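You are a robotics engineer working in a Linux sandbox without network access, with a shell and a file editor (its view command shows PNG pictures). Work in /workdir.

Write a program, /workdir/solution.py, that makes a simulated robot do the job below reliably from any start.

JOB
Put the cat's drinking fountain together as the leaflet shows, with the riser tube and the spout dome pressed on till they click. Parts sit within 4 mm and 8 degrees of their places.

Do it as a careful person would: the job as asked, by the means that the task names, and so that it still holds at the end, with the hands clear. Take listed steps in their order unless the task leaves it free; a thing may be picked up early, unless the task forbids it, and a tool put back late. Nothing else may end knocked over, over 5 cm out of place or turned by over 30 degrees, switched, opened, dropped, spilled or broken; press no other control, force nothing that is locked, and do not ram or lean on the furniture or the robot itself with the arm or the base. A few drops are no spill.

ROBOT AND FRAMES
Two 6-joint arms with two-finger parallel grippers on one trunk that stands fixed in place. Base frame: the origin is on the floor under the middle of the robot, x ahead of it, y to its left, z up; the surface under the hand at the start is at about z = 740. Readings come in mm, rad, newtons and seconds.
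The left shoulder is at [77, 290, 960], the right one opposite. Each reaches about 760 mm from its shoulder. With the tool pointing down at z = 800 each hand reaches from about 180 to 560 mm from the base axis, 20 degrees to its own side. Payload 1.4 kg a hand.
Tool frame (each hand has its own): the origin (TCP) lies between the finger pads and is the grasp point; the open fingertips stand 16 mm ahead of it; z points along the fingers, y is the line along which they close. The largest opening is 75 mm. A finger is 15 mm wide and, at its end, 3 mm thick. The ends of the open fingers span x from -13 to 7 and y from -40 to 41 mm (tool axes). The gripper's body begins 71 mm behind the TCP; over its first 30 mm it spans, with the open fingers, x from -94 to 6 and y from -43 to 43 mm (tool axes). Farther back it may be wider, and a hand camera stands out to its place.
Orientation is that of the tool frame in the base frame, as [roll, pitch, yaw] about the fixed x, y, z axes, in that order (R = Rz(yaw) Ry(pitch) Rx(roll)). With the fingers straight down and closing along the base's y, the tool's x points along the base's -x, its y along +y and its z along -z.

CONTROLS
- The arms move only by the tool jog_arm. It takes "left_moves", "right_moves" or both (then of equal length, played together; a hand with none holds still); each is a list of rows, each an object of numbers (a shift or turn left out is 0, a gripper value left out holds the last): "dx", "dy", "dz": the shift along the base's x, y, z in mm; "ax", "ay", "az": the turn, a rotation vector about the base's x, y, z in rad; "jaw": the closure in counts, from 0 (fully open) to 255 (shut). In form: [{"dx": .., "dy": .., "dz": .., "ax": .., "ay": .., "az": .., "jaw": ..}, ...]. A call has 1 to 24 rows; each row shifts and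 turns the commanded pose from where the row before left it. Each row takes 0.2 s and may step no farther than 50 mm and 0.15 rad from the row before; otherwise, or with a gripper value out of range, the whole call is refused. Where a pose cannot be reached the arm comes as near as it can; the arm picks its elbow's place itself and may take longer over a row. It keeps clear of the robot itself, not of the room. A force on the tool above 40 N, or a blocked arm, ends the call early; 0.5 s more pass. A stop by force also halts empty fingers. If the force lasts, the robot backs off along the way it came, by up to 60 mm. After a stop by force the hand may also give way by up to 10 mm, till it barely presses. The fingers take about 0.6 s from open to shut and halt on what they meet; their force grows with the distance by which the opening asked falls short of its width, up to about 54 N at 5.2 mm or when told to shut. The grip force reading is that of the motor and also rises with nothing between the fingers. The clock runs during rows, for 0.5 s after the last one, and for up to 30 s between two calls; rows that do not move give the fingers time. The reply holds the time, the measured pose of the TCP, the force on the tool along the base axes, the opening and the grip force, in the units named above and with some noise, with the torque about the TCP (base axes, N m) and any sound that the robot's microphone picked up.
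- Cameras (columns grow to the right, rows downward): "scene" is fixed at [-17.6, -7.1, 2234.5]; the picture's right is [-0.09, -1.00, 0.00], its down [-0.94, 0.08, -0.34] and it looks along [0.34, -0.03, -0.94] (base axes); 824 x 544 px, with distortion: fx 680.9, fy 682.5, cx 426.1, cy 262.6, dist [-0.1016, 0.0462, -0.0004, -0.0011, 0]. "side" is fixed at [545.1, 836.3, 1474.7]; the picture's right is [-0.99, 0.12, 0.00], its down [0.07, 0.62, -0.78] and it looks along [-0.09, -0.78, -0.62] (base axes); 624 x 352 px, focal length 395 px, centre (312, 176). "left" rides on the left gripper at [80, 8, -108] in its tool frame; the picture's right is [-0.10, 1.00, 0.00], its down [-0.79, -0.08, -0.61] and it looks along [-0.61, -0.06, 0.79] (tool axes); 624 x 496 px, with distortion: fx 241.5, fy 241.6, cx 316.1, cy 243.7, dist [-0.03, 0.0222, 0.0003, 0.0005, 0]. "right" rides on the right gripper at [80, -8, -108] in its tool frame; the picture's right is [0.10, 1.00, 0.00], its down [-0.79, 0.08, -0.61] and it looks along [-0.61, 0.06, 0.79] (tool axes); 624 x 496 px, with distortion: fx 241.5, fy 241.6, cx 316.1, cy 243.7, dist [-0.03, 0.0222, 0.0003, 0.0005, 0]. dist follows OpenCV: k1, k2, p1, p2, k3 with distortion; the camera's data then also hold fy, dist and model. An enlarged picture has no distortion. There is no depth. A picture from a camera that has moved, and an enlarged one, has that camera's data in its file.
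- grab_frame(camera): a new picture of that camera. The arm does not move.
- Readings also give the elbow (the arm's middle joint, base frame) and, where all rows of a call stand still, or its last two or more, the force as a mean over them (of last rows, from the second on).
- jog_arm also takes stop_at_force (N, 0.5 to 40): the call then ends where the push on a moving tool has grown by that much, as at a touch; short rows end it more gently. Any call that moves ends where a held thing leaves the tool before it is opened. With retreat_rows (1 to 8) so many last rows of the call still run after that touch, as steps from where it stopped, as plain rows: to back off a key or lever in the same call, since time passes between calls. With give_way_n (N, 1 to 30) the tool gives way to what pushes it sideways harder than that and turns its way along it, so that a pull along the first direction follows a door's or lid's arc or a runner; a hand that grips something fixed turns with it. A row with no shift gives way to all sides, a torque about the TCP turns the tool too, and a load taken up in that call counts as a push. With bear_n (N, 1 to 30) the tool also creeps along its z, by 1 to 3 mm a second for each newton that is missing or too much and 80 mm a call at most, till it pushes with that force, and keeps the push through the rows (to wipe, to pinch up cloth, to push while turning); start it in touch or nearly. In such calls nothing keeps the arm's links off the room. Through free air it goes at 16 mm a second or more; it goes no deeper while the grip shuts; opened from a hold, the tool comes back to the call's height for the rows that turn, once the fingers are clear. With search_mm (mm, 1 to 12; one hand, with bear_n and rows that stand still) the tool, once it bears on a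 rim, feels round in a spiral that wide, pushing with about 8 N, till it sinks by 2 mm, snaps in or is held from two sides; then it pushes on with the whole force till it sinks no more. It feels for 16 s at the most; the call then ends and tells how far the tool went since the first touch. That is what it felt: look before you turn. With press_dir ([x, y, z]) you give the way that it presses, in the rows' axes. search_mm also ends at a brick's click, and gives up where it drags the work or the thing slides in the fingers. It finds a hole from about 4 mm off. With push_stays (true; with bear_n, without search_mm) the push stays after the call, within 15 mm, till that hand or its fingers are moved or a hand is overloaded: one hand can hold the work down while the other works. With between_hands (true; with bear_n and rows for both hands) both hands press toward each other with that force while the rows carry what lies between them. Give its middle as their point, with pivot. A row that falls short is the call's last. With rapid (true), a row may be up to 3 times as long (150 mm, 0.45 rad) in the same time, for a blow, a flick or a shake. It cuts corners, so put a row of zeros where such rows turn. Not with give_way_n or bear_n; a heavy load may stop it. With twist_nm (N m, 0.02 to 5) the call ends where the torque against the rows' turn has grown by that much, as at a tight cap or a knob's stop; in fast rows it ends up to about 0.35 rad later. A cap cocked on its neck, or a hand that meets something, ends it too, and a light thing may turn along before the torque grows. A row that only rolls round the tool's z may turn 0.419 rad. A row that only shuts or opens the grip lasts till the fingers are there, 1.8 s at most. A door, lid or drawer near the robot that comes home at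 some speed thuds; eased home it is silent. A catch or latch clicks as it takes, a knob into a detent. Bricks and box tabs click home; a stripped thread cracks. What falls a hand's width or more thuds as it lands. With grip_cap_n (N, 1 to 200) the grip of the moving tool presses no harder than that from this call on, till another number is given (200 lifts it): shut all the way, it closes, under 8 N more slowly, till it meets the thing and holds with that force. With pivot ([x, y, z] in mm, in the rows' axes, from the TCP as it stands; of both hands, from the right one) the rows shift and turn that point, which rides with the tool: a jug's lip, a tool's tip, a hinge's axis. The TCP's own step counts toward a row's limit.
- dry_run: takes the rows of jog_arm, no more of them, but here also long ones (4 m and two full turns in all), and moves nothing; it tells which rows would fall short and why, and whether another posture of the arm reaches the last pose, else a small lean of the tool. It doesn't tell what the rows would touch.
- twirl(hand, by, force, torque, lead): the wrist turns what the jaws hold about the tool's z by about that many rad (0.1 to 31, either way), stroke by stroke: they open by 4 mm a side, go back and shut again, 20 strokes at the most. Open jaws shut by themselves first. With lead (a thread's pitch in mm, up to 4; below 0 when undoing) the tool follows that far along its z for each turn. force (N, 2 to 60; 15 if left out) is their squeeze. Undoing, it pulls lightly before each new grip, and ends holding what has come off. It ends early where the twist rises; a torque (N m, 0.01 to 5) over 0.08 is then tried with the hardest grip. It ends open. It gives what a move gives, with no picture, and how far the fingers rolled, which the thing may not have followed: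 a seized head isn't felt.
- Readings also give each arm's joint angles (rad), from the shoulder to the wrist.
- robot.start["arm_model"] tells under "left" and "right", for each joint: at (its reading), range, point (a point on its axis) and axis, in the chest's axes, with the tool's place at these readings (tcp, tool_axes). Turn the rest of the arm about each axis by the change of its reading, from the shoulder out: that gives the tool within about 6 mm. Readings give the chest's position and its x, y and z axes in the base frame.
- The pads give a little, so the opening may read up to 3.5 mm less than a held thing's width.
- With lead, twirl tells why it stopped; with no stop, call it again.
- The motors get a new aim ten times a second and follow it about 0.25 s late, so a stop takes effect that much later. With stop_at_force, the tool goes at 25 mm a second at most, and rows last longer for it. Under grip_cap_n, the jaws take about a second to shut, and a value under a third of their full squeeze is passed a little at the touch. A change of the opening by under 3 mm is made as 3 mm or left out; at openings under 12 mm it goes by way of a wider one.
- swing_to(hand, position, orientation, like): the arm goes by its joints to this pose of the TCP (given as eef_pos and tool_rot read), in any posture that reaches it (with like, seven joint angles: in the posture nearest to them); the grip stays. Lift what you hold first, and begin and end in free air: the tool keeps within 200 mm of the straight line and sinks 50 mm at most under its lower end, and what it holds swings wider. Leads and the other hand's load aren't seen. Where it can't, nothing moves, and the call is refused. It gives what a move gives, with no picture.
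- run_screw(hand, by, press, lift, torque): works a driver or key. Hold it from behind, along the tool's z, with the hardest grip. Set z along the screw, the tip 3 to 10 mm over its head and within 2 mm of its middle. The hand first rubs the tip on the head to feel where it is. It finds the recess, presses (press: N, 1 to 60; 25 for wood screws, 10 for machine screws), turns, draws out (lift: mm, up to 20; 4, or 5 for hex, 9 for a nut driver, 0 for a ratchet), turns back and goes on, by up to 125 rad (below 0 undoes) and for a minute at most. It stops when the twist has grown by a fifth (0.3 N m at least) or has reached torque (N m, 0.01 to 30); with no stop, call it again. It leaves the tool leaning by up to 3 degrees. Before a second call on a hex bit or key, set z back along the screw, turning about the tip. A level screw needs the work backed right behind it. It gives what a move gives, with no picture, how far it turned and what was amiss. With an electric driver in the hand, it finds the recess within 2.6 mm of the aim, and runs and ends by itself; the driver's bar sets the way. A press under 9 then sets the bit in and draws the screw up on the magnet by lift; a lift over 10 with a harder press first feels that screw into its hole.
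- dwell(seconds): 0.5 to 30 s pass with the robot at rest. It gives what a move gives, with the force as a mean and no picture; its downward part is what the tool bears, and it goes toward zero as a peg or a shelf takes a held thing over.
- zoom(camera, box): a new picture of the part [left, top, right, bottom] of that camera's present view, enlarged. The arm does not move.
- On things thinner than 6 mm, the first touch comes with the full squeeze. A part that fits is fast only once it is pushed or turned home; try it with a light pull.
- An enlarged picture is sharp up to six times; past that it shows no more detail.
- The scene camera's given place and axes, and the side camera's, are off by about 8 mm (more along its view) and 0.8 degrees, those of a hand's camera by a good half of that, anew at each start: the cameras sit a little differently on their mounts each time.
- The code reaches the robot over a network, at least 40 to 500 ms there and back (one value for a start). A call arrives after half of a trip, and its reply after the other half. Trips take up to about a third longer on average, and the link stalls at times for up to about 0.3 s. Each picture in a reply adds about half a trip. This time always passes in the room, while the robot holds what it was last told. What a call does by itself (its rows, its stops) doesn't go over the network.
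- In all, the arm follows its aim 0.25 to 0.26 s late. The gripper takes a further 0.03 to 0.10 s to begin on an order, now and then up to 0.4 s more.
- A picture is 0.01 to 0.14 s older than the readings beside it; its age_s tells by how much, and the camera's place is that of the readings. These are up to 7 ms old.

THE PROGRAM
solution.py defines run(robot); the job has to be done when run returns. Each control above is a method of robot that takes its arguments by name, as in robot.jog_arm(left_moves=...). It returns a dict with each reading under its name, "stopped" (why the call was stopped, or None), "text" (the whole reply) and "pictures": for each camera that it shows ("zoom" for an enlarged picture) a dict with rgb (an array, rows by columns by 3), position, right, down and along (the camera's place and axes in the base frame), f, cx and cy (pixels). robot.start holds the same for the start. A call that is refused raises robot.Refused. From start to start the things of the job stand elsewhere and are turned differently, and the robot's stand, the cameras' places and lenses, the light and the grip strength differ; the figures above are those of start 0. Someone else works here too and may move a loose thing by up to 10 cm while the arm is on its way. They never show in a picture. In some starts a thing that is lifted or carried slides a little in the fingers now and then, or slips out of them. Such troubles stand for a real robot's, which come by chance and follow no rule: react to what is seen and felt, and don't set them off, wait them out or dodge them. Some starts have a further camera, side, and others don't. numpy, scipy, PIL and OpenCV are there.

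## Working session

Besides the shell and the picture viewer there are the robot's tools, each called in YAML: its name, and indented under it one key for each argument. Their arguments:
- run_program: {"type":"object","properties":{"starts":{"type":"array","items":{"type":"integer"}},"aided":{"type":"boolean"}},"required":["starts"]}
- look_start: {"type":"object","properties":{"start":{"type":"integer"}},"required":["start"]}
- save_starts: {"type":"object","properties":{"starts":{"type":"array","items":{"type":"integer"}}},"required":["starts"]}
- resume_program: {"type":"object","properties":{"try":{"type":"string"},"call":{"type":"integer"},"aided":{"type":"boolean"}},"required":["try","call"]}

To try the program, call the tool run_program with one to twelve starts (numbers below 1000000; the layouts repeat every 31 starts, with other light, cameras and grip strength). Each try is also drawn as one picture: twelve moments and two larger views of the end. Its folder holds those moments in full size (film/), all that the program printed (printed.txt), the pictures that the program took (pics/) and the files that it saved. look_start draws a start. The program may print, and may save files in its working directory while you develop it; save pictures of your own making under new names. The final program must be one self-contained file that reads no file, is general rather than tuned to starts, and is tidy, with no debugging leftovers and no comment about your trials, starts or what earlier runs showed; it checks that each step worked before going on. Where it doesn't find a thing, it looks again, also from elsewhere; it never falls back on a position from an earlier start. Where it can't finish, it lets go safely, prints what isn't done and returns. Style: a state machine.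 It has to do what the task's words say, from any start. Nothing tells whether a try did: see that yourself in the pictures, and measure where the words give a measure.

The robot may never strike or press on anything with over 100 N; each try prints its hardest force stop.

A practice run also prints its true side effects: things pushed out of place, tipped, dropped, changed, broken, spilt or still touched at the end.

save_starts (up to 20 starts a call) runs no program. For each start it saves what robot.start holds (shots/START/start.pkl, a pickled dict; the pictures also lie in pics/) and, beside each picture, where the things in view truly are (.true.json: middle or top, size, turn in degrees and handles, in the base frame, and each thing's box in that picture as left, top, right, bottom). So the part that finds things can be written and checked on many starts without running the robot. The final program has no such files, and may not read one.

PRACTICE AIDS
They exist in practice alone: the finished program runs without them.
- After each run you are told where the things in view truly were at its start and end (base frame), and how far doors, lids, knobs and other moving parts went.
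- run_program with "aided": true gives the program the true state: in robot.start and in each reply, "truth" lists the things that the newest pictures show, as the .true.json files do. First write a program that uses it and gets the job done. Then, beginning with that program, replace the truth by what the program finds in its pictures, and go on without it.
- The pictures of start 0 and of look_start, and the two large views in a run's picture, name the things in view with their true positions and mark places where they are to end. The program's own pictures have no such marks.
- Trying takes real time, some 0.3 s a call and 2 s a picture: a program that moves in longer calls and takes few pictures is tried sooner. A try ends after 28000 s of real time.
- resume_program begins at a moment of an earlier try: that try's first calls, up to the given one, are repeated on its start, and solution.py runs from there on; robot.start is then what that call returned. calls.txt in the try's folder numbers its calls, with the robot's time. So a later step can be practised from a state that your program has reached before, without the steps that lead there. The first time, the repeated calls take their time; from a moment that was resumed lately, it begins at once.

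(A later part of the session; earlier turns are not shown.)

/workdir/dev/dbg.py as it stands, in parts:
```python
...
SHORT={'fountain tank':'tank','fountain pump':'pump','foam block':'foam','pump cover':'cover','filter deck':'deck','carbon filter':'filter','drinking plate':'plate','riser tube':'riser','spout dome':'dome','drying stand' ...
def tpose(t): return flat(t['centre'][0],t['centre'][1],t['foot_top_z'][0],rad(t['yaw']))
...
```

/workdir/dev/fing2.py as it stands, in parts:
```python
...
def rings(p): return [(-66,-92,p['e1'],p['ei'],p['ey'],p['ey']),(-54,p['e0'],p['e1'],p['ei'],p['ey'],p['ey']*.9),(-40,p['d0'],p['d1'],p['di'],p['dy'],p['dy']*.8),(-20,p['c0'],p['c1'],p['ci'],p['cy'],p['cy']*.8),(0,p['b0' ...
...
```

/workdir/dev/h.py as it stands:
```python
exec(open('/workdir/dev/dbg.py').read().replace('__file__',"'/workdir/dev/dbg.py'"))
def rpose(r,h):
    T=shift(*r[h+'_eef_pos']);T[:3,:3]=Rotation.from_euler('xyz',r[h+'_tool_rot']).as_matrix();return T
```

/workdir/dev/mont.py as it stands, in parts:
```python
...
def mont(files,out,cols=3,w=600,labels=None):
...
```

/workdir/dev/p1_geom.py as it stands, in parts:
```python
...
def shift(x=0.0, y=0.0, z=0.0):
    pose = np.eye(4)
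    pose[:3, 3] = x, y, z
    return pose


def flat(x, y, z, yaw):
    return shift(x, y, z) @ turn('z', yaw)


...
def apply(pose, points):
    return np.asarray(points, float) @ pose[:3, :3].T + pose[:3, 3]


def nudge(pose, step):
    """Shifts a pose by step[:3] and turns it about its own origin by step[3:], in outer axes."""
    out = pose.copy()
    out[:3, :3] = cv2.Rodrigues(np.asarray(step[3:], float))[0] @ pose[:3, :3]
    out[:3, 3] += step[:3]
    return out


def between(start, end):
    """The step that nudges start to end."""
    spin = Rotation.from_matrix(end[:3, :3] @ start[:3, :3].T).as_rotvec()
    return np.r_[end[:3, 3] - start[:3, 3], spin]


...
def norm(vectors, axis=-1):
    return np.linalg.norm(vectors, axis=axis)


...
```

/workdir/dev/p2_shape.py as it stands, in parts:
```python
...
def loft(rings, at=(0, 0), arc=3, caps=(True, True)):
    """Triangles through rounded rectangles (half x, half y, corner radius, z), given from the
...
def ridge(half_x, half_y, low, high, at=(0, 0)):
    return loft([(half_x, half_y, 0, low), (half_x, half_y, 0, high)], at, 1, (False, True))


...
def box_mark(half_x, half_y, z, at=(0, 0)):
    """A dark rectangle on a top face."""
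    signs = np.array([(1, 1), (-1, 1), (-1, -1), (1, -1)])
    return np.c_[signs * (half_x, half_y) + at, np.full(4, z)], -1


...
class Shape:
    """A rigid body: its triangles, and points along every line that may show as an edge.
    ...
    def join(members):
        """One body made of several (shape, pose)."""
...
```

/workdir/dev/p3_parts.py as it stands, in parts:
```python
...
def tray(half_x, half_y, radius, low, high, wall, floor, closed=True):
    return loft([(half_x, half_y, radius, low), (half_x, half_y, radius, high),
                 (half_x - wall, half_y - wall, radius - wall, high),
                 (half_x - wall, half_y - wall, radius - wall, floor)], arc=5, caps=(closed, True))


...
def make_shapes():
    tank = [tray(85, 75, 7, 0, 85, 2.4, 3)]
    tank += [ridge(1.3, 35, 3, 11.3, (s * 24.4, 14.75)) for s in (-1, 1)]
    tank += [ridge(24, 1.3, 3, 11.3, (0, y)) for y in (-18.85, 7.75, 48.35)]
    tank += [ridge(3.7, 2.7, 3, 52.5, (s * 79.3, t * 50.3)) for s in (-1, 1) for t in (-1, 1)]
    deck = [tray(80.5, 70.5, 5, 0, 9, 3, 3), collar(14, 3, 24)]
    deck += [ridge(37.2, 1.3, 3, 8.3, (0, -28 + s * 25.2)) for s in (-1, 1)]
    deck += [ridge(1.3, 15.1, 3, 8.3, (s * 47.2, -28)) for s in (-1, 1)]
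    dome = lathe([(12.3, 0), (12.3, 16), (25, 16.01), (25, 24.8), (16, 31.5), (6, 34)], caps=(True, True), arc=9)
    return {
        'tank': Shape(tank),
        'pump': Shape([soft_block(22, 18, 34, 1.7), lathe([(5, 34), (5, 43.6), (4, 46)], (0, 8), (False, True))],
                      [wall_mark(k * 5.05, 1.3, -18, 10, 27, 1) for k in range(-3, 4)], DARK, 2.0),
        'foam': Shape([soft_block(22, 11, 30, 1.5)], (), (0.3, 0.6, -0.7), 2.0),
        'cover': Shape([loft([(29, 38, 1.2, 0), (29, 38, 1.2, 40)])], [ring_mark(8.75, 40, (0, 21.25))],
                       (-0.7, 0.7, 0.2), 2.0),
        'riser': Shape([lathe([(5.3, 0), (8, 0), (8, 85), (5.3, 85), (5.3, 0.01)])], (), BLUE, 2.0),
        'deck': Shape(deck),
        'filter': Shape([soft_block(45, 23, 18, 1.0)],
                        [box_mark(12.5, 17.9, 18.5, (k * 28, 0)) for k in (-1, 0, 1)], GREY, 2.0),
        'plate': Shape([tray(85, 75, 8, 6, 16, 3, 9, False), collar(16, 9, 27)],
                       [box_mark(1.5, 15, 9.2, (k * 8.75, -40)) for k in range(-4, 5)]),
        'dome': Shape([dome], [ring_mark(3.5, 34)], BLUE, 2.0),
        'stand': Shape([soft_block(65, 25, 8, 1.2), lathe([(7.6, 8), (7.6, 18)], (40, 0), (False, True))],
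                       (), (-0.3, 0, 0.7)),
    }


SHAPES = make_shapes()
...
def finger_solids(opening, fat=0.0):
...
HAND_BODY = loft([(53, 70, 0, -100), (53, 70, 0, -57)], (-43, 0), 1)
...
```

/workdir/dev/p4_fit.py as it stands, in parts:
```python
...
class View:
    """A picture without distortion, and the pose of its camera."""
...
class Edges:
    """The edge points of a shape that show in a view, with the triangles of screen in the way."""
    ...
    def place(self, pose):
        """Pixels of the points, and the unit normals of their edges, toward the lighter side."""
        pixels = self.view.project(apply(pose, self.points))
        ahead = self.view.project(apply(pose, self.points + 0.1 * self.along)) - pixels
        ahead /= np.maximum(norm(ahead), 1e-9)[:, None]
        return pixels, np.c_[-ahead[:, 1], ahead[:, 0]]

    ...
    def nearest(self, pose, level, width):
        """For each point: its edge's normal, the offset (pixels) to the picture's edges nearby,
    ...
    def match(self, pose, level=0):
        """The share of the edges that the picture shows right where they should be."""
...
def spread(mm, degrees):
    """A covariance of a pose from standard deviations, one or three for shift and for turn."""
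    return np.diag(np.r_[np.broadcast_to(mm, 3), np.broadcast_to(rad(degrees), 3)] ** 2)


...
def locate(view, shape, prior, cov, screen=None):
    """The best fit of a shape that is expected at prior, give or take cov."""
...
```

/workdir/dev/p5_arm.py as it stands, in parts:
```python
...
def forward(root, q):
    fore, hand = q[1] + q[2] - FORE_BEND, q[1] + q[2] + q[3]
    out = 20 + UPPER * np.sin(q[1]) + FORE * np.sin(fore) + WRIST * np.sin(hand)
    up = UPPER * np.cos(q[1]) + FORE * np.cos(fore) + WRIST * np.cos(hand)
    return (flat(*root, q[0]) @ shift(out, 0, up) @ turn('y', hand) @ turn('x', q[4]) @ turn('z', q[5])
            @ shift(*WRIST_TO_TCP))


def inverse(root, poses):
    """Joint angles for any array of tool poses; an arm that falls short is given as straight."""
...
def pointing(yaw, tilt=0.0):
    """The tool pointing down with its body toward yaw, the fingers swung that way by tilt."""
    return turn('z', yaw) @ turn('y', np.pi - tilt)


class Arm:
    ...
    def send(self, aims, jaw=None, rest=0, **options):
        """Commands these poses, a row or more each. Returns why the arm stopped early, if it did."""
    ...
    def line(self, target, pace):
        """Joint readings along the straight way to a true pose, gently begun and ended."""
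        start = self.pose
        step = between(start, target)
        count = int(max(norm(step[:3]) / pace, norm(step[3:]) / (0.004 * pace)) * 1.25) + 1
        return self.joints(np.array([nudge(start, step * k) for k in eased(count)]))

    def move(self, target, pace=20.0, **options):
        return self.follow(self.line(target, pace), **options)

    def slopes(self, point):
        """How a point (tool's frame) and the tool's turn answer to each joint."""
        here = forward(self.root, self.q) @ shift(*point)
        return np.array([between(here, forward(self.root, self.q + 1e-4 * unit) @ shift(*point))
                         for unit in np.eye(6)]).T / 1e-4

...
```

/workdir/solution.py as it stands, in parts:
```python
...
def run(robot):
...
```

View /tmp/a.png

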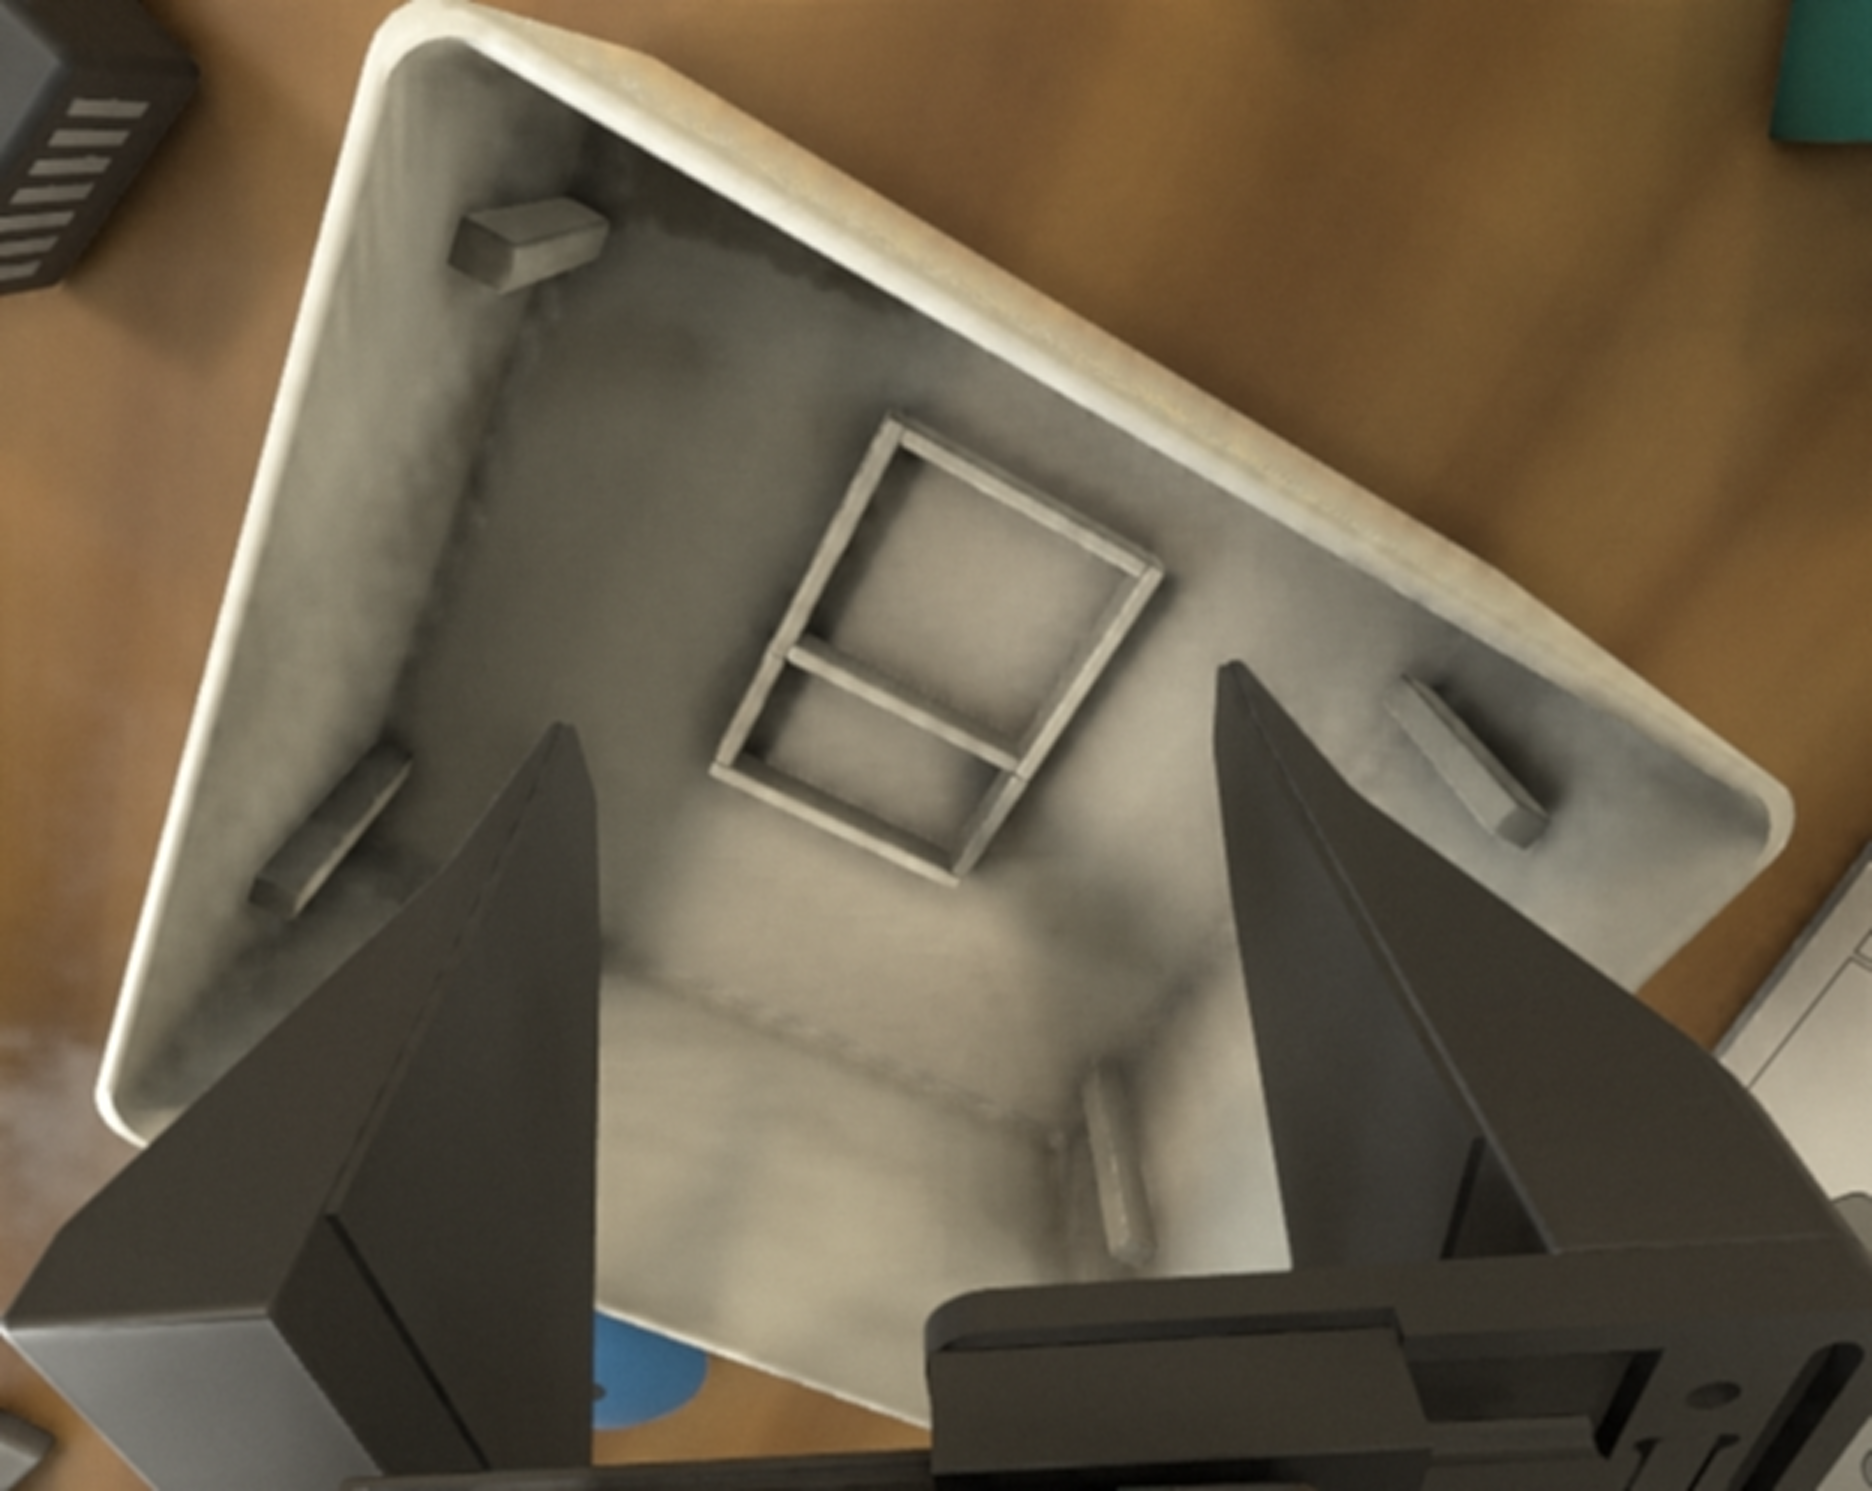

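```bash
cd /workdir; cat > dev/bundle2.py <<'E'
exec(open('/workdir/dev/h.py').read())
def views005(name):
    out=[]
    for l in pickle.load(open('/workdir/runs/005_start18/log.pkl','rb')):
        if l['box'] is not None and l['cam'] in('left','right') and SHORT[l['tag']]==name:
            v=View(l['pic']);T=tpose(l['truth'][l['tag']]);tool=rpose(l['read'],l['cam'])
            scr=apply(tool,np.concatenate([*finger_solids(75,5),HAND_BODY]))
            f=locate(v,SHAPES[name],T,spread(10,4),scr);out.append(dict(v=v,T=f.pose,scr=scr,tag='005'))
    return out
def viewsrun(run,name,least=0.5,every=1):
    out=[];pics=sorted(glob.glob(f'/workdir/runs/{run}/pics/*_zoom.json'));meta=[json.load(open(p)) for p in pics]
    for f in sorted(glob.glob(f'/workdir/runs/{run}/ov/*_{name}.pkl'))[::every]:
        _,src,cam,prior,cov,sd,scr,T,foc,cen=pickle.load(open(f,'rb'))
        if src=='scene': continue
        k=[i for i,m in enumerate(meta) if m['f']==foc and m['cx']-.5==cen[0] and m['cy']-.5==cen[1]]
        k=min(k,key=lambda i:norm(np.array(meta[i]['position'])-cam[:3,3]))
        v=View(dict(meta[k],rgb=np.array(Image.open(pics[k][:-4]+'png').convert('RGB'))),cam)
        d=dict(v=v,T=T,scr=scr.astype(float),tag=run[:3]+'/'+os.path.basename(f)[:3],prior=prior,sd=sd)
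        if Edges(v,SHAPES[name],T,d['scr']).match(T)>least: out.append(d)
    return out
def bundle(make,P0,G,fixed=(),sig=1.0,widths=(2.5,2,1.5,1.2,1,1,1,1)):
    par=dict(P0);keys=[k for k in par if k not in fixed]
    for w in widths:
        sh=make(**par);dS=[]
        for k in keys:
            for e in(0.01,-0.01):
                s2=make(**{**par,k:par[k]+e})
                if s2.points.shape==sh.points.shape and np.abs(s2.points-sh.points).max()<0.2: dS.append((s2.points-sh.points)/e);break
            else: dS.append(sh.points*0);print('no slope',k)
        H=np.eye(len(keys))/sig**2;gg=np.array([P0[k]-par[k] for k in keys])/sig**2
        for g in G:
            v=g['v'];e=Edges(v,sh,g['T'],g['scr'],3000)
            for rep in range(3):
                nr,off,tr=e.nearest(g['T'],0,w);J=e.slopes(g['T'],nr);tr=tr/w**2/4
                Jp=np.stack([np.einsum('ij,ij->i',d[e.index]@g['T'][:3,:3].T,J[:,:3]) for d in dS],1)
                A=np.linalg.inv(spread(3,2))+J.T@(J*tr[:,None]);b=J.T@(tr*off);B=J.T@(Jp*tr[:,None]);C=Jp.T@(Jp*tr[:,None]);c=Jp.T@(tr*off)
                g['T']=nudge(g['T'],np.linalg.solve(A,b))
            H+=C-B.T@np.linalg.solve(A,B);gg+=c-B.T@np.linalg.solve(A,b)
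            g['rms']=np.sqrt(np.average((off/norm(J[:,:3]))**2,weights=tr));g['m']=e.match(g['T'])
        d=np.linalg.solve(H,gg)
        for k,x in zip(keys,d): par[k]+=x*1.3
    sd=np.sqrt(np.diag(np.linalg.inv(H)))
    print(' '.join(f'{k}={par[k]:.2f}({s:.2f})' for k,s in zip(keys,sd)))
    print('rms',np.array([g['rms'] for g in G]),'\nmatch',np.array([g['m'] for g in G]))
    return make(**par)
def resid(g,sh,k=2,gain=12):
    v=g['v'];e=Edges(v,sh,g['T'],g['scr'],3000);nr,off,tr=e.nearest(g['T'],0,1.6);u=e.place(g['T'])[0]
    im=cv2.resize(v.rgb,None,fx=k,fy=k,interpolation=cv2.INTER_CUBIC)
    for p,n,o,t,ol in zip(u,nr,off,tr/e.weight,e.outline):
        a=((p+.5)*k-.5);b=a+n*o*gain
        col=(255,0,0) if t<0.4 else (0,255,0) if ol else (0,200,255)
        cv2.line(im,tuple((a*16).astype(int)),tuple(((b if t>=.4 else a)*16).astype(int)),col,1,cv2.LINE_AA,4);cv2.circle(im,tuple((a*16).astype(int)),16,col,-1,cv2.LINE_AA,4)
    return im
def rounded(half_x,half_y,radius,corners,arc=5,caps=(True,True),at=(0,0)):
    """corners: (inset, z, bevel) polyline with right angles, beveled"""
    pts=np.array([c[:2] for c in corners],float);rings=[]
    for i,(ins,z,b) in enumerate(corners):
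        if not b: rings.append((ins,z));continue
        u=(pts[i-1]-pts[i]) if i else np.array([1.,0]);v=(pts[i+1]-pts[i]) if i+1<len(pts) else np.array([1.,0]);u/=norm(u);v/=norm(v)
        rings+=[pts[i]+b*(u*(1-np.sin(a))+v*(1-np.cos(a))) for a in rad([0,30,60,90])]
    return loft([(half_x-i,half_y-i,max(radius-i,0.01),z) for i,z in rings],at,arc,caps)
E
cat > /tmp/a.py <<'E'
exec(open('/workdir/dev/bundle2.py').read())
G=views005('tank')+viewsrun('012_start18','tank',every=2)
def make(R,wall,bo,bi,bb,hx,hy,top,rx,rw,rt,y0,y1,y2,px,py,pw,pz):
    t=[rounded(hx,hy,R,[(0,0,bb),(0,top,bo),(wall,top,bi),(wall,3,0)])]
    t+=[ridge(rw,(y2-y0)/2+rw,3,rt,(s*rx,(y0+y2)/2)) for s in(-1,1)]+[ridge(24,rw,3,rt,(0,y)) for y in(y0,y1,y2)]
    t+=[ridge((83-px)/2,pw,3,pz,(s*(83+px)/2,u*py)) for s in(-1,1) for u in(-1,1)]
    return Shape(t)
P=dict(R=7,wall=2.6,bo=1.0,bi=1.0,bb=1.5,hx=85,hy=75,top=85,rx=24.4,rw=1.3,rt=11.3,y0=-18.85,y1=7.75,y2=48.35,px=75.6,py=50.3,pw=2.7,pz=52.5)
sh=bundle(make,P,G,('hx','top'))
mont([resid(G[i],sh) for i in(0,6,7,9)],'/tmp/a.png',2,1000)
E
OMP_NUM_THREADS=1 python /tmp/a.py
```

```text
R=7.65(0.22) wall=2.98(0.14) bo=1.63(0.45) bi=1.21(0.55) bb=2.88(0.52) hy=75.05(0.07) rx=24.19(0.05) rw=1.43(0.03) rt=12.27(0.32) y0=-18.61(0.10) y1=7.80(0.10) y2=48.04(0.10) px=74.91(0.10) py=50.00(0.09) pw=2.62(0.08) pz=53.52(0.35)
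rms [0.16 0.15 0.12 0.14 0.14 0.12 0.15 0.08 0.06 0.13 0.16 0.15 0.12] 
match [0.81 0.81 0.84 0.81 0.86 0.85 0.76 0.75 0.81 0.83 0.73 0.76 0.77]
```

View /tmp/a.png

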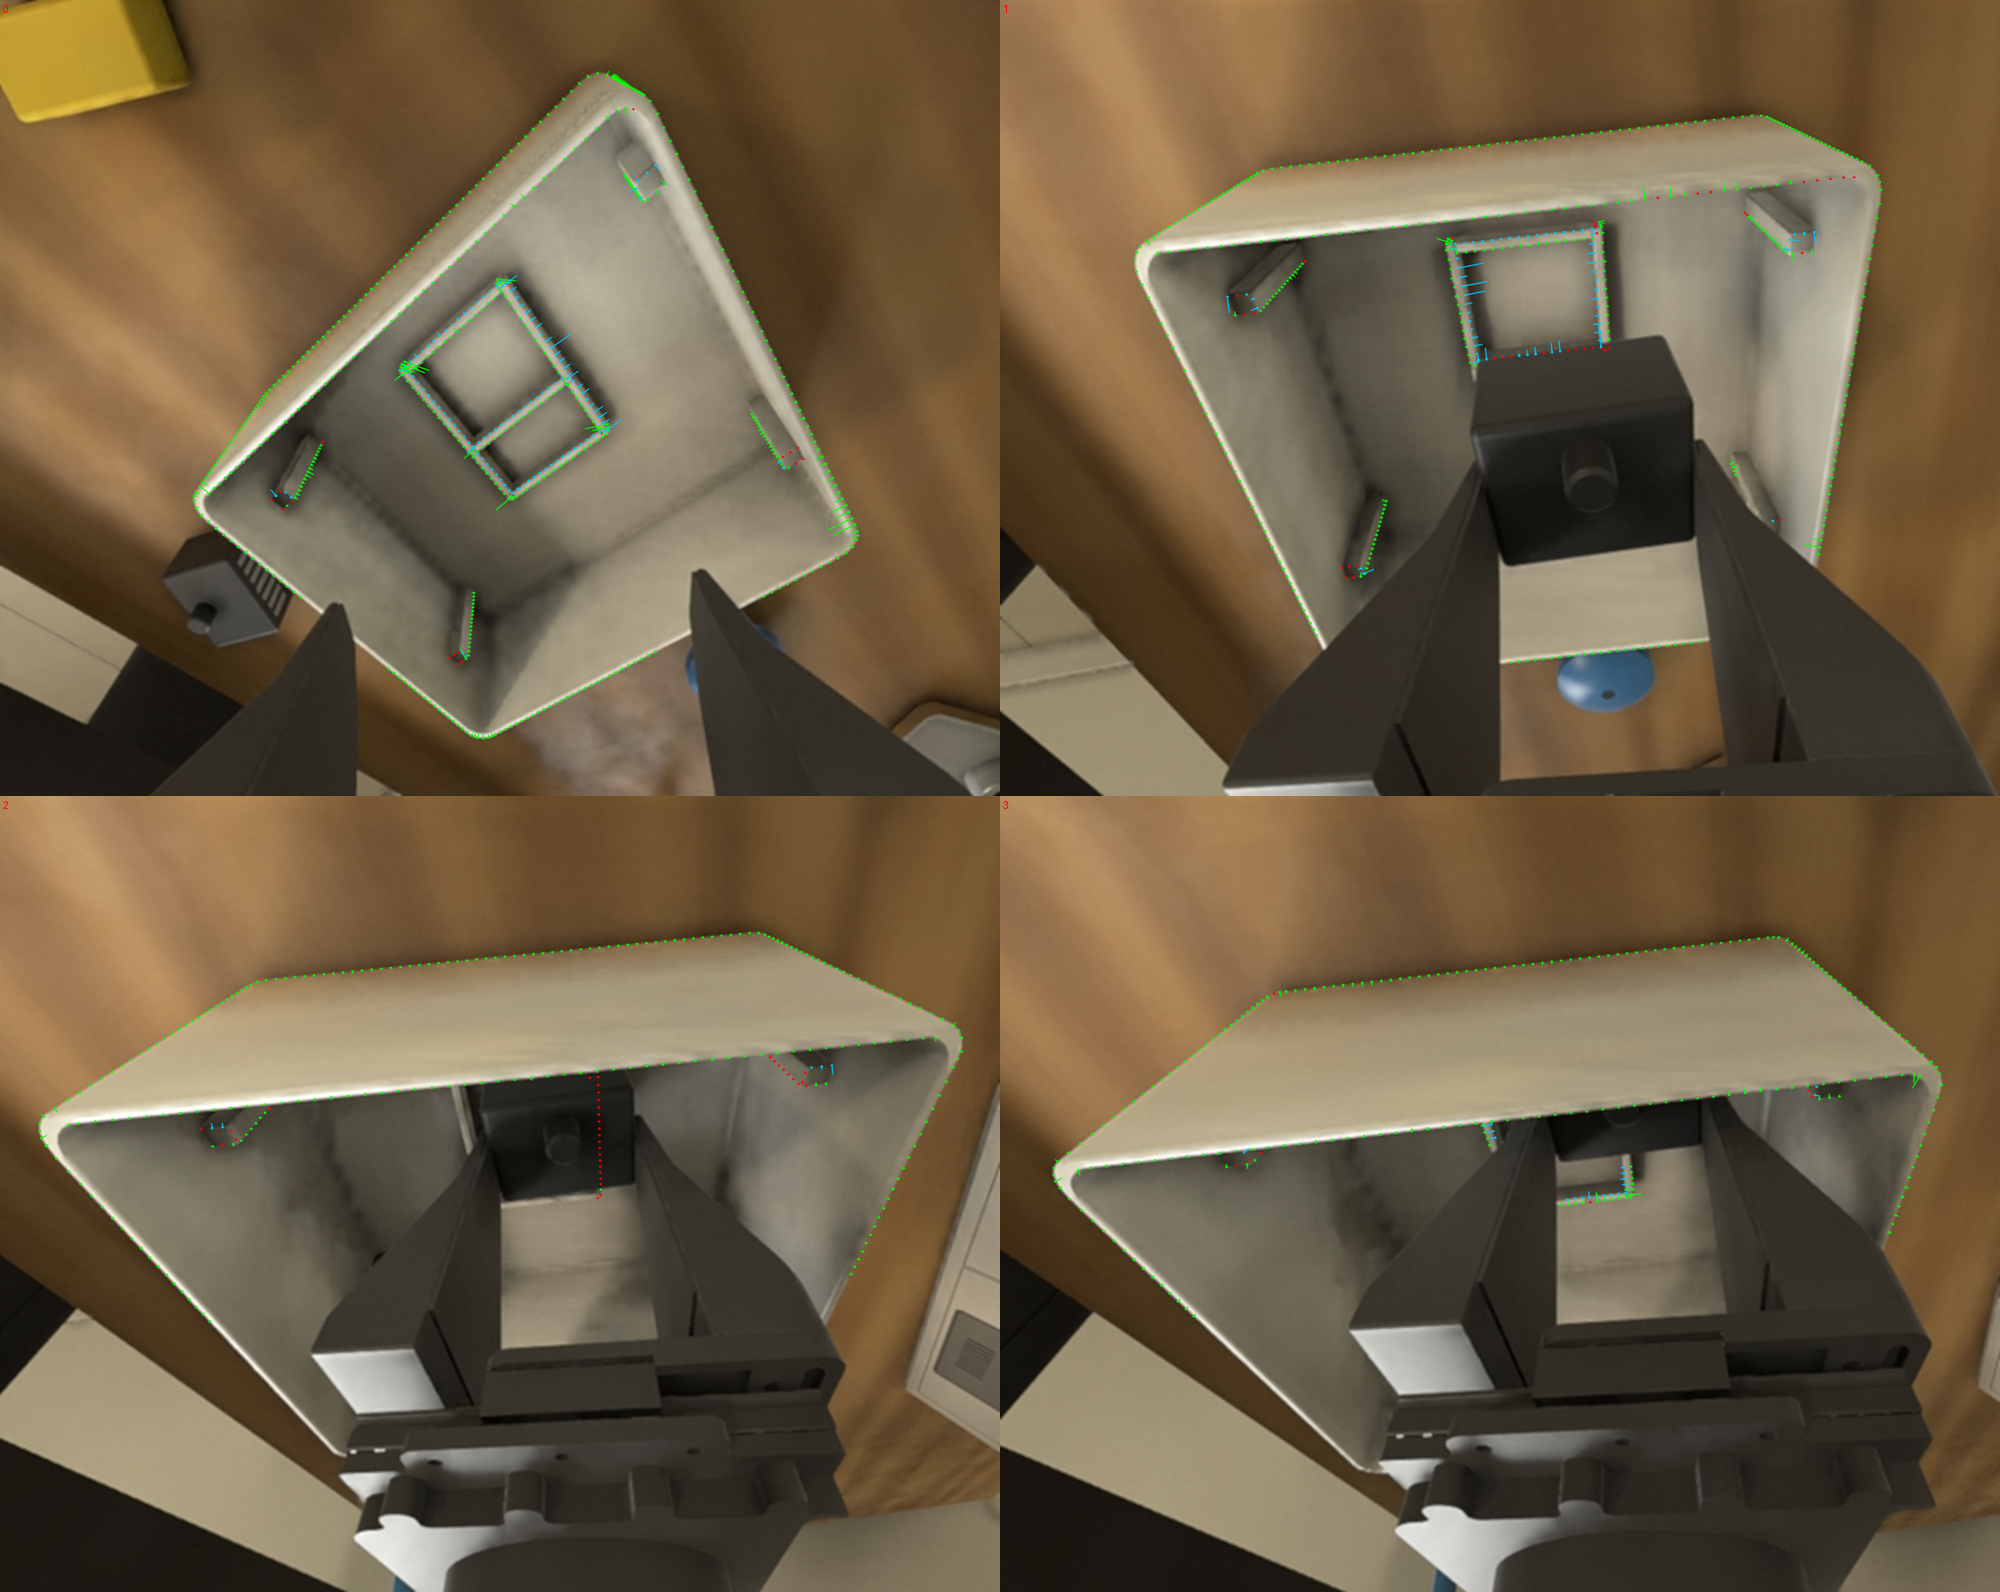

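```bash
cd /workdir; cat > /tmp/a.py <<'E'
exec(open('/workdir/dev/bundle2.py').read())
ims=[]
def tube(r,bore,z0,z1,bo,bi,at=(0,0),b0=0):
    return rounded(r,r,r,[(0,z0,b0),(0,z1,bo),(r-bore,z1,bi),(r-bore,z0,0)],7,(False,False),at)
def go(name,make,P,fixed,G=None,show=(0,1)):
    print(name);G=G or views005(name);sh=bundle(make,P,G,fixed);ims.extend(resid(G[i],sh) for i in show)
def deck(hx,hy,R,bb,top,wall,bo,bi,cr,ch,cb,cy,bore,ry,ryc,rx,rw,rt,l1,l2,fl):
    d=[rounded(hx,hy,R,[(0,0,bb),(0,top,bo),(wall,top,bi),(wall,fl,0)]),tube(cr,bore,fl,ch,cb,0,(0,cy))]
    d+=[ridge(l1,rw,fl,rt,(0,ryc+s*ry)) for s in(-1,1)]+[ridge(rw,l2,fl,rt,(s*rx,ryc)) for s in(-1,1)]
    return Shape(d)
go('deck',deck,dict(hx=80.5,hy=70.5,R=5,bb=1,top=9,wall=3,bo=1,bi=1,cr=14,ch=24,cb=.5,cy=36,bore=8.8,ry=25.2,ryc=-28,rx=47.2,rw=1.3,rt=8.3,l1=37.2,l2=15.1,fl=3),('hx','fl'))
def plate(hx,hy,R,bb,z0,top,wall,bo,bi,cr,ch,cb,cy,bore,fl,sp,sw,sl,sy):
    return Shape([rounded(hx,hy,R,[(0,z0,bb),(0,top,bo),(wall,top,bi),(wall,fl,0)],caps=(False,True)),tube(cr,bore,fl,ch,cb,0,(0,cy))],[box_mark(sw,sl,fl+.2,(k*sp,sy)) for k in range(-4,5)])
go('plate',plate,dict(hx=85,hy=75,R=8,bb=1,z0=6,top=16,wall=3,bo=1,bi=1,cr=16,ch=27,cb=.5,cy=36,bore=8.8,fl=9,sp=8.75,sw=1.5,sl=15,sy=-40),('hx','ch'))
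mont(ims,'/tmp/a.png',2,1000)
E
OMP_NUM_THREADS=1 python /tmp/a.py
```

```text
deck
hy=70.41(0.10) R=5.23(0.35) bb=0.69(0.74) top=9.50(0.64) wall=3.08(0.10) bo=0.90(0.77) bi=0.59(0.77) cr=14.02(0.15) ch=23.94(0.57) cb=0.59(0.61) cy=36.00(0.16) bore=8.77(0.13) ry=25.15(0.07) ryc=-27.98(0.10) rx=47.15(0.10) rw=1.33(0.05) rt=8.17(0.54) l1=37.23(0.24) l2=15.15(0.24)
rms [0.15 0.11 0.11 0.16] 
match [0.84 0.76 0.84 0.81]
plate
hy=75.39(0.12) R=7.58(0.34) bb=0.30(0.81) z0=5.30(0.81) top=16.87(0.56) wall=2.36(0.13) bo=1.16(0.77) bi=-0.96(0.80) cr=15.93(0.17) cb=0.41(0.62) cy=36.04(0.19) bore=8.94(0.13) fl=8.41(0.35) sp=8.78(0.02) sw=1.52(0.04) sl=15.09(0.12) sy=-40.22(0.16)
rms [0.14 0.13 0.11 0.14] 
match [0.92 0.92 0.87 0.92]
```

View /tmp/a.png

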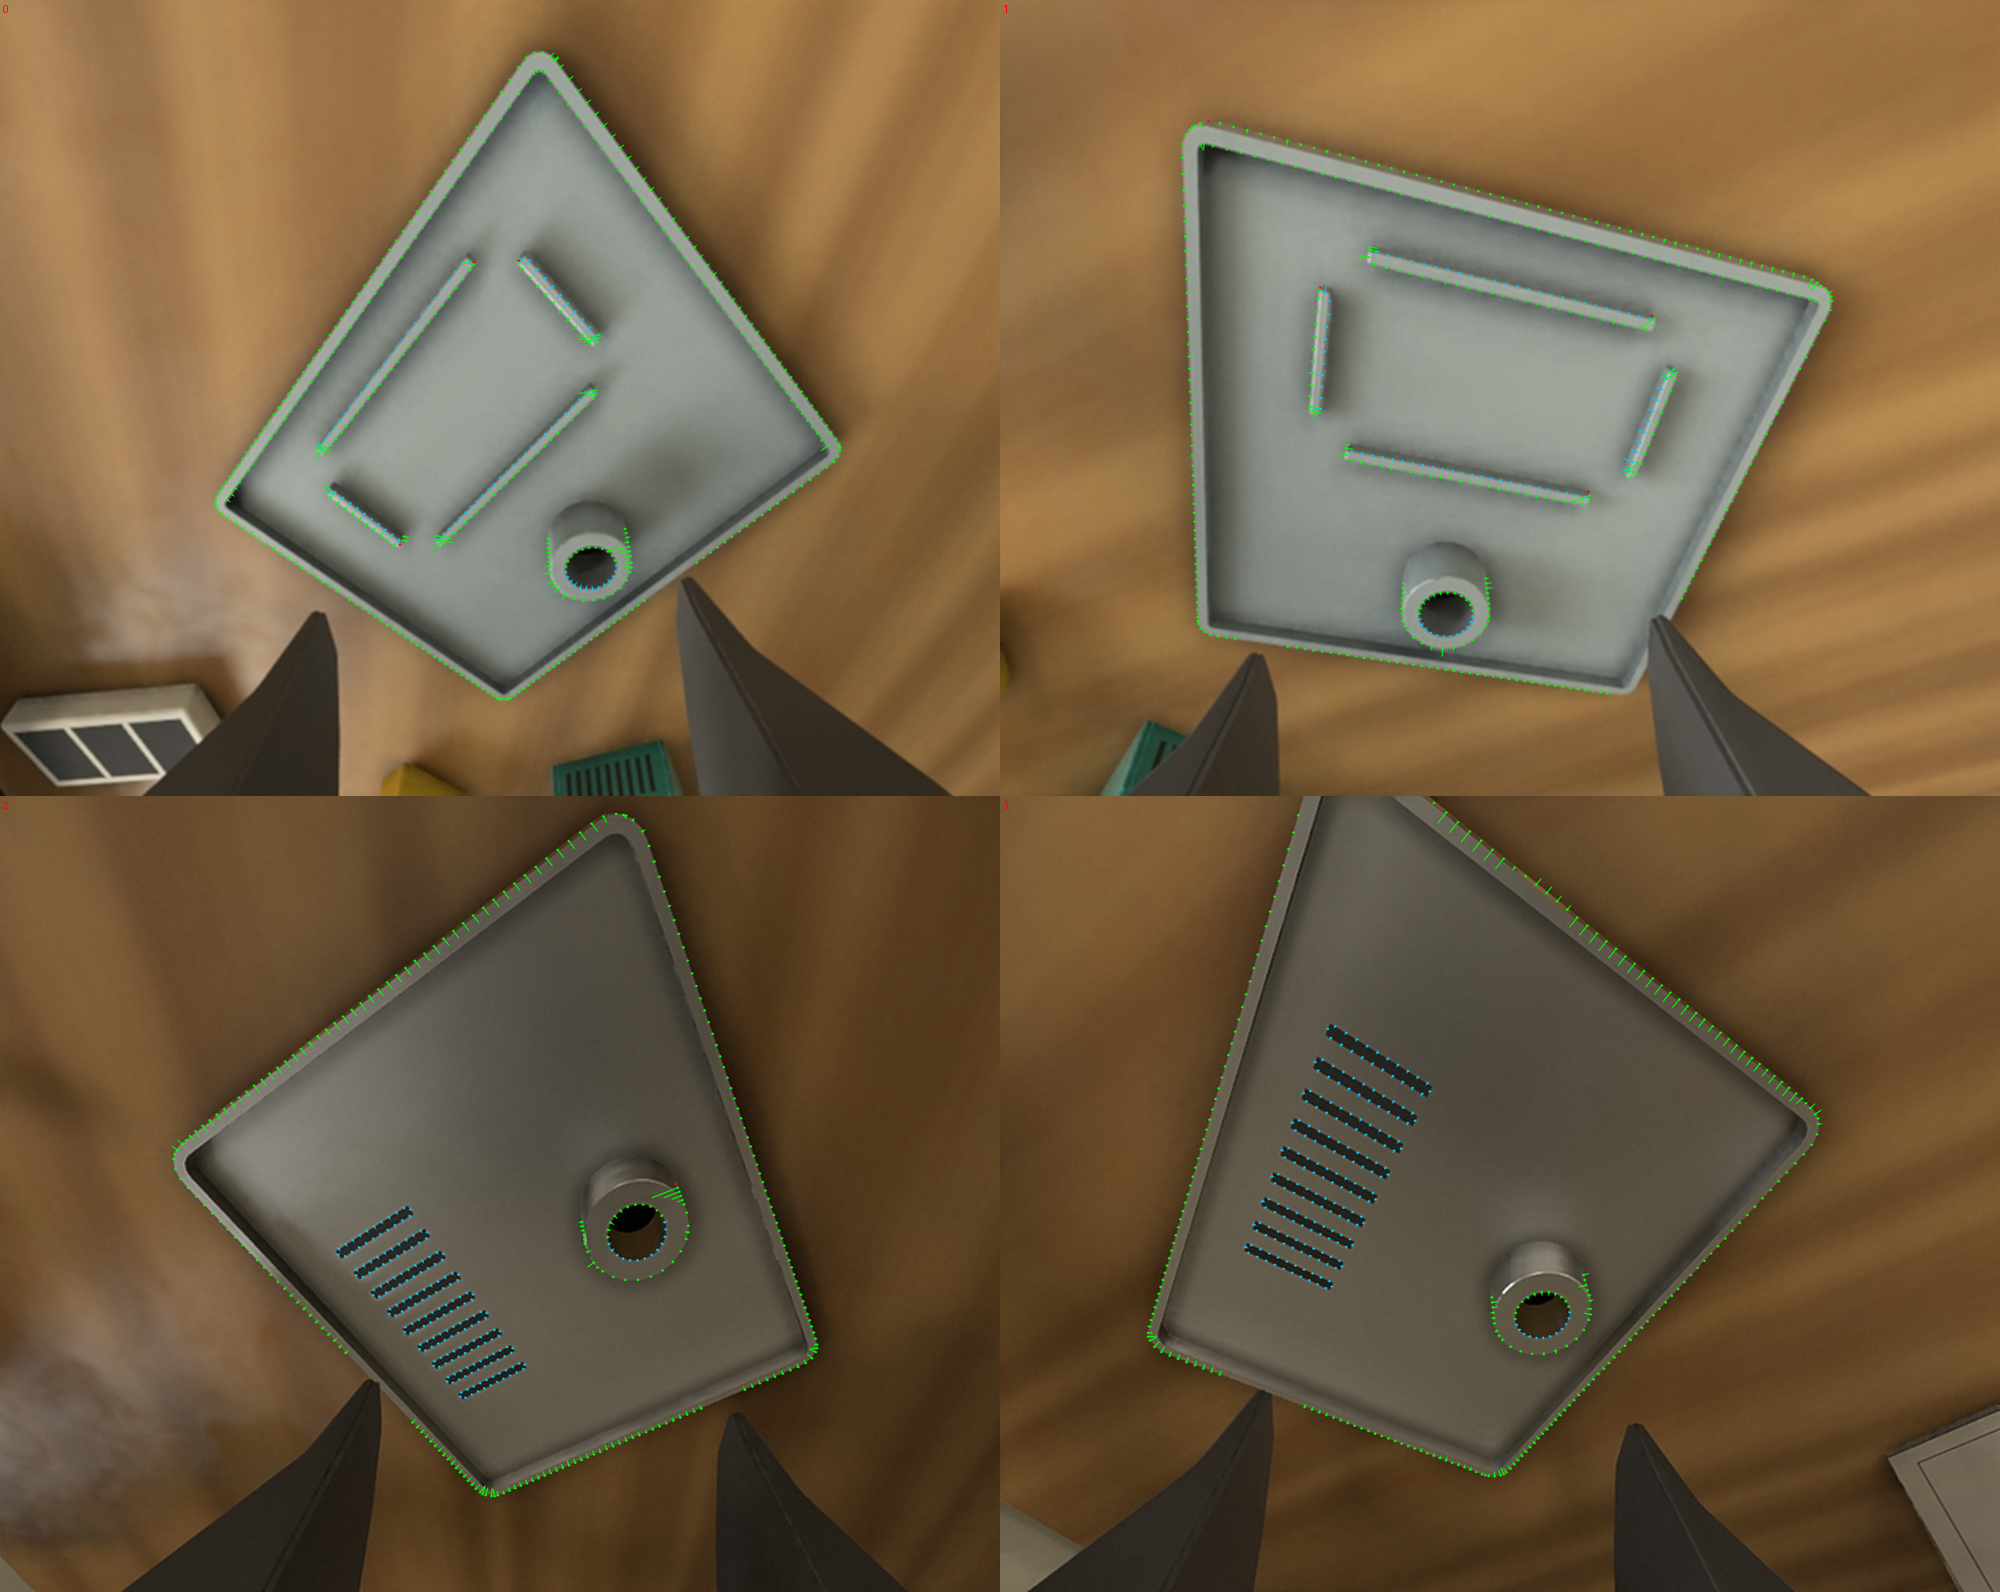

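```bash
cd /workdir; python - <<'E'
s=open('dev/p3_parts.py').read()
s=s.replace("""    tank = [tray(85, 75, 7, 0, 85, 2.4, 3)]
    tank += [ridge(1.3, 35, 3, 11.3, (s * 24.4, 14.75)) for s in (-1, 1)]
    tank += [ridge(24, 1.3, 3, 11.3, (0, y)) for y in (-18.85, 7.75, 48.35)]
    tank += [ridge(3.7, 2.7, 3, 52.5, (s * 79.3, t * 50.3)) for s in (-1, 1) for t in (-1, 1)]
""","""    wall = [(2.9, 0), (1.45, 0.39), (0.39, 1.45), (0, 2.9)]
    wall += [(1.5 - 1.5 * np.cos(a), 83.5 + 1.5 * np.sin(a)) for a in np.linspace(0, np.pi, 7)] + [(3, 3)]
    tank = [loft([(85 - inset, 75 - inset, 7.8 - inset, z) for inset, z in wall], arc=5)]
    tank += [ridge(1.4, 34.7, 3, 12.4, (s * 24.2, 14.75)) for s in (-1, 1)]
    tank += [ridge(24, 1.4, 3, 12.4, (0, y)) for y in (-18.6, 7.8, 48.1)]
    tank += [ridge(4, 2.6, 3, 53.6, (s * 79, t * 50)) for s in (-1, 1) for t in (-1, 1)]
""")
open('dev/p3_parts.py','w').write(s)
E
cat > /tmp/a.py <<'E'
exec(open('/workdir/dev/h.py').read())
P=sorted(glob.glob('runs/013_start18/pics/*zoom.png'))[3:]
root,L=pickle.load(open('runs/013_start18/log.pkl','rb'));np.set_printoptions(precision=1)
T=flat(418,46,740,rad(-6));out=[]
for p,l in zip(P,L):
    v=View(dict(json.load(open(p[:-3]+'json')),rgb=np.array(Image.open(p).convert('RGB'))));tool=forward(root,l[2])
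    scr=apply(tool,np.concatenate([*finger_solids(75,4),HAND_BODY]))
    f=locate(v,SHAPES['tank'],T,spread(10,4) if not out else spread(3,1),scr)
    if not out: T=f.pose
    d=between(T,f.pose);out.append(np.r_[l[0]+1,f.match*10,d[:3],deg(d[3:])*10])
print(np.array(out)[::2])
E
OMP_NUM_THREADS=1 python /tmp/a.py
cat > solution.py <<'E'
exec(open('/workdir/dev/h.py').read())
def run(robot):
    a=Arm(robot,'right');L=[]
    for yaw,tilt in((30,0),(-50,0),(30,25)):
        T=shift(330,-150,900)@pointing(rad(yaw),rad(tilt));a.move(T,jaw=0);a.move(shift(0,0,-130)@T)
        for k in range(14):
            a.move(shift(0,0,-130-2.5*k)@T)
            if a.force[2]>5: break
        q=inverse(a.root,a.aim)
        for d in(0,10,10,10,10,10,-10,-10,-10,-10,-10):
            q[1]+=d/1000;st=a.send([forward(a.root,q)],rest=3);r=a.reply
            L.append((yaw,q.copy(),a.q.copy(),np.r_[r['right_mean force'],r['right_torque']],a.read[:3,3].copy()))
            if st: break
        a.move(T)
    pickle.dump((a.root,L),open('log.pkl','wb'))
E
```

```text
[[ 1.   7.8  0.   0.   0.   0.   0.   0. ]
 [ 1.   7.8 -1.2 -0.4  0.1  1.  -0.2 -2.1]
 [ 1.   7.8 -2.5 -1.2 -0.1  1.1  0.3 -3.8]
 [ 1.   8.  -2.5 -1.6 -0.4 -0.   0.  -4. ]
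 [ 1.   7.9 -1.9 -0.4 -0.9 -1.1 -0.1 -2. ]
 [ 1.   8.  -1.2  1.  -0.6  0.9  1.1 -1. ]
 [ 1.   8.  -1.5 -0.2 -0.3  0.4  0.3 -1.6]
 [ 2.   8.2 -2.   2.1 -0.9  1.9  0.9 -0.2]
 [ 2.   8.2 -1.9  1.6  0.1  1.6  0.2 -0.7]
 [ 2.   7.9 -1.4  1.1  0.7  0.8  0.3 -0.6]
 [ 2.   8.  -1.7 -0.7  1.2  0.2  0.3 -2.5]
 [ 2.   7.9 -1.8 -0.4 -0.3  0.6  0.6 -2.6]
 [ 2.   7.9 -2.   1.  -0.4  1.2  1.2 -1.4]
 [ 3.   8.  -2.   1.9 -0.1  1.9  2.6 -0.4]
 [ 3.   8.  -1.9  1.5  0.   2.2  1.1 -0.8]
 [ 3.   7.9 -2.2 -0.3 -0.3  0.1  0.4 -1.9]
 [ 3.   8.  -1.6  0.8  0.   1.6  0.4 -1.3]
 [ 3.   7.9 -1.4 -0.3 -0.4  0.3  0.4 -1.9]
 [ 3.   7.9 -1.5  0.5 -0.2  0.7  0.4 -1.4]
 [ 3.   7.9 -2.   1.5 -0.2  1.7  0.8 -1. ]
 [ 4.   7.9 -2.1  1.9 -0.   3.   2.  -0.2]
 [ 4.   7.9 -2.1  1.5 -0.1  2.9  2.  -0.2]
 [ 4.   7.9 -0.9  0.3 -0.2  0.7 -1.1 -1. ]
 [ 4.   8.  -0.7  0.1 -0.3 -0.5 -0.5 -1.1]
 [ 4.   7.9 -1.5  0.9 -0.1  1.   0.3 -1.3]
 [ 4.   7.9 -2.1  1.4 -0.1  2.1  1.2 -1. ]
 [ 5.   8.  -2.2  1.1  0.   0.6  2.4 -0.4]
 [ 5.   8.  -2.2  1.3 -0.2  2.8  0.9 -1.1]
 [ 5.   8.  -2.   1.7 -0.4  3.2  1.  -1. ]
 [ 5.   7.9 -1.2  1.8 -0.1  2.6  0.4 -0.5]
 [ 5.   7.9 -1.5  1.2 -0.1  1.7  0.7 -1. ]
 [ 5.   7.9 -2.   0.7 -0.1  0.7  0.8 -1.1]
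 [ 5.   7.9 -2.   1.  -0.   1.3  1.3 -0.7]
 [ 6.   7.9 -1.6  0.8 -0.   0.4  1.1 -0.9]
 [ 6.   7.9 -1.8  1.4 -0.1  1.   1.8  0. ]
 [ 6.   7.9 -1.8  1.   0.1  0.9  1.1 -0.5]
 [ 6.   7.9 -1.9  0.   0.4  0.   0.2 -0.3]
 [ 6.   8.  -2.3  1.1 -0.1  1.2  1.4 -1. ]
 [ 6.   7.9 -2.2  1.2 -0.2  1.2  2.3 -1.1]]
```

run_program:
  starts: [18]

```text
start 18: the program ran to its end; ended at 100 s after 70 calls; force stops 0; side effects: none; picture: runs/014_start18/film.png
truly, at the start (base frame, mm): fountain tank middle [418.0, 46.0, 782.0], turned -6.0 degrees; fountain pump middle [263.0, 89.0, 763.0], turned 64.0 degrees; foam block middle [401.0, 217.0, 755.0], turned -34.0 degrees; pump cover middle [507.0, 228.0, 760.0], turned -149.0 degrees; filter deck middle [420.0, 402.0, 752.0], turned -125.0 degrees; carbon filter middle [256.0, 244.0, 749.0], turned -164.0 degrees; drinking plate middle [450.0, -341.0, 754.0], turned -62.0 degrees; riser tube middle [256.0, -257.0, 790.0], turned -114.0 degrees; spout dome middle [414.0, -118.0, 757.0], turned 105.0 degrees; drying stand middle [240.0, -294.0, 753.0], turned -114.0 degrees
truly, at the end (base frame, mm): fountain tank middle [418.0, 46.0, 782.0], turned -6.0 degrees; fountain pump middle [263.0, 89.0, 763.0], turned 64.0 degrees; foam block middle [401.0, 217.0, 755.0], turned -34.0 degrees; pump cover middle [507.0, 228.0, 760.0], turned -149.0 degrees; filter deck middle [420.0, 402.0, 752.0], turned -125.0 degrees; carbon filter middle [256.0, 244.0, 749.0], turned -164.0 degrees; drinking plate middle [450.0, -341.0, 754.0], turned -62.0 degrees; riser tube middle [256.0, -257.0, 790.0], turned -114.0 degrees; spout dome middle [414.0, -118.0, 757.0], turned 105.0 degrees; drying stand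 middle [240.0, -294.0, 753.0], turned -114.0 degrees; leaflet middle [714.0, -8.0, 873.0], turned -81.0 degrees
```

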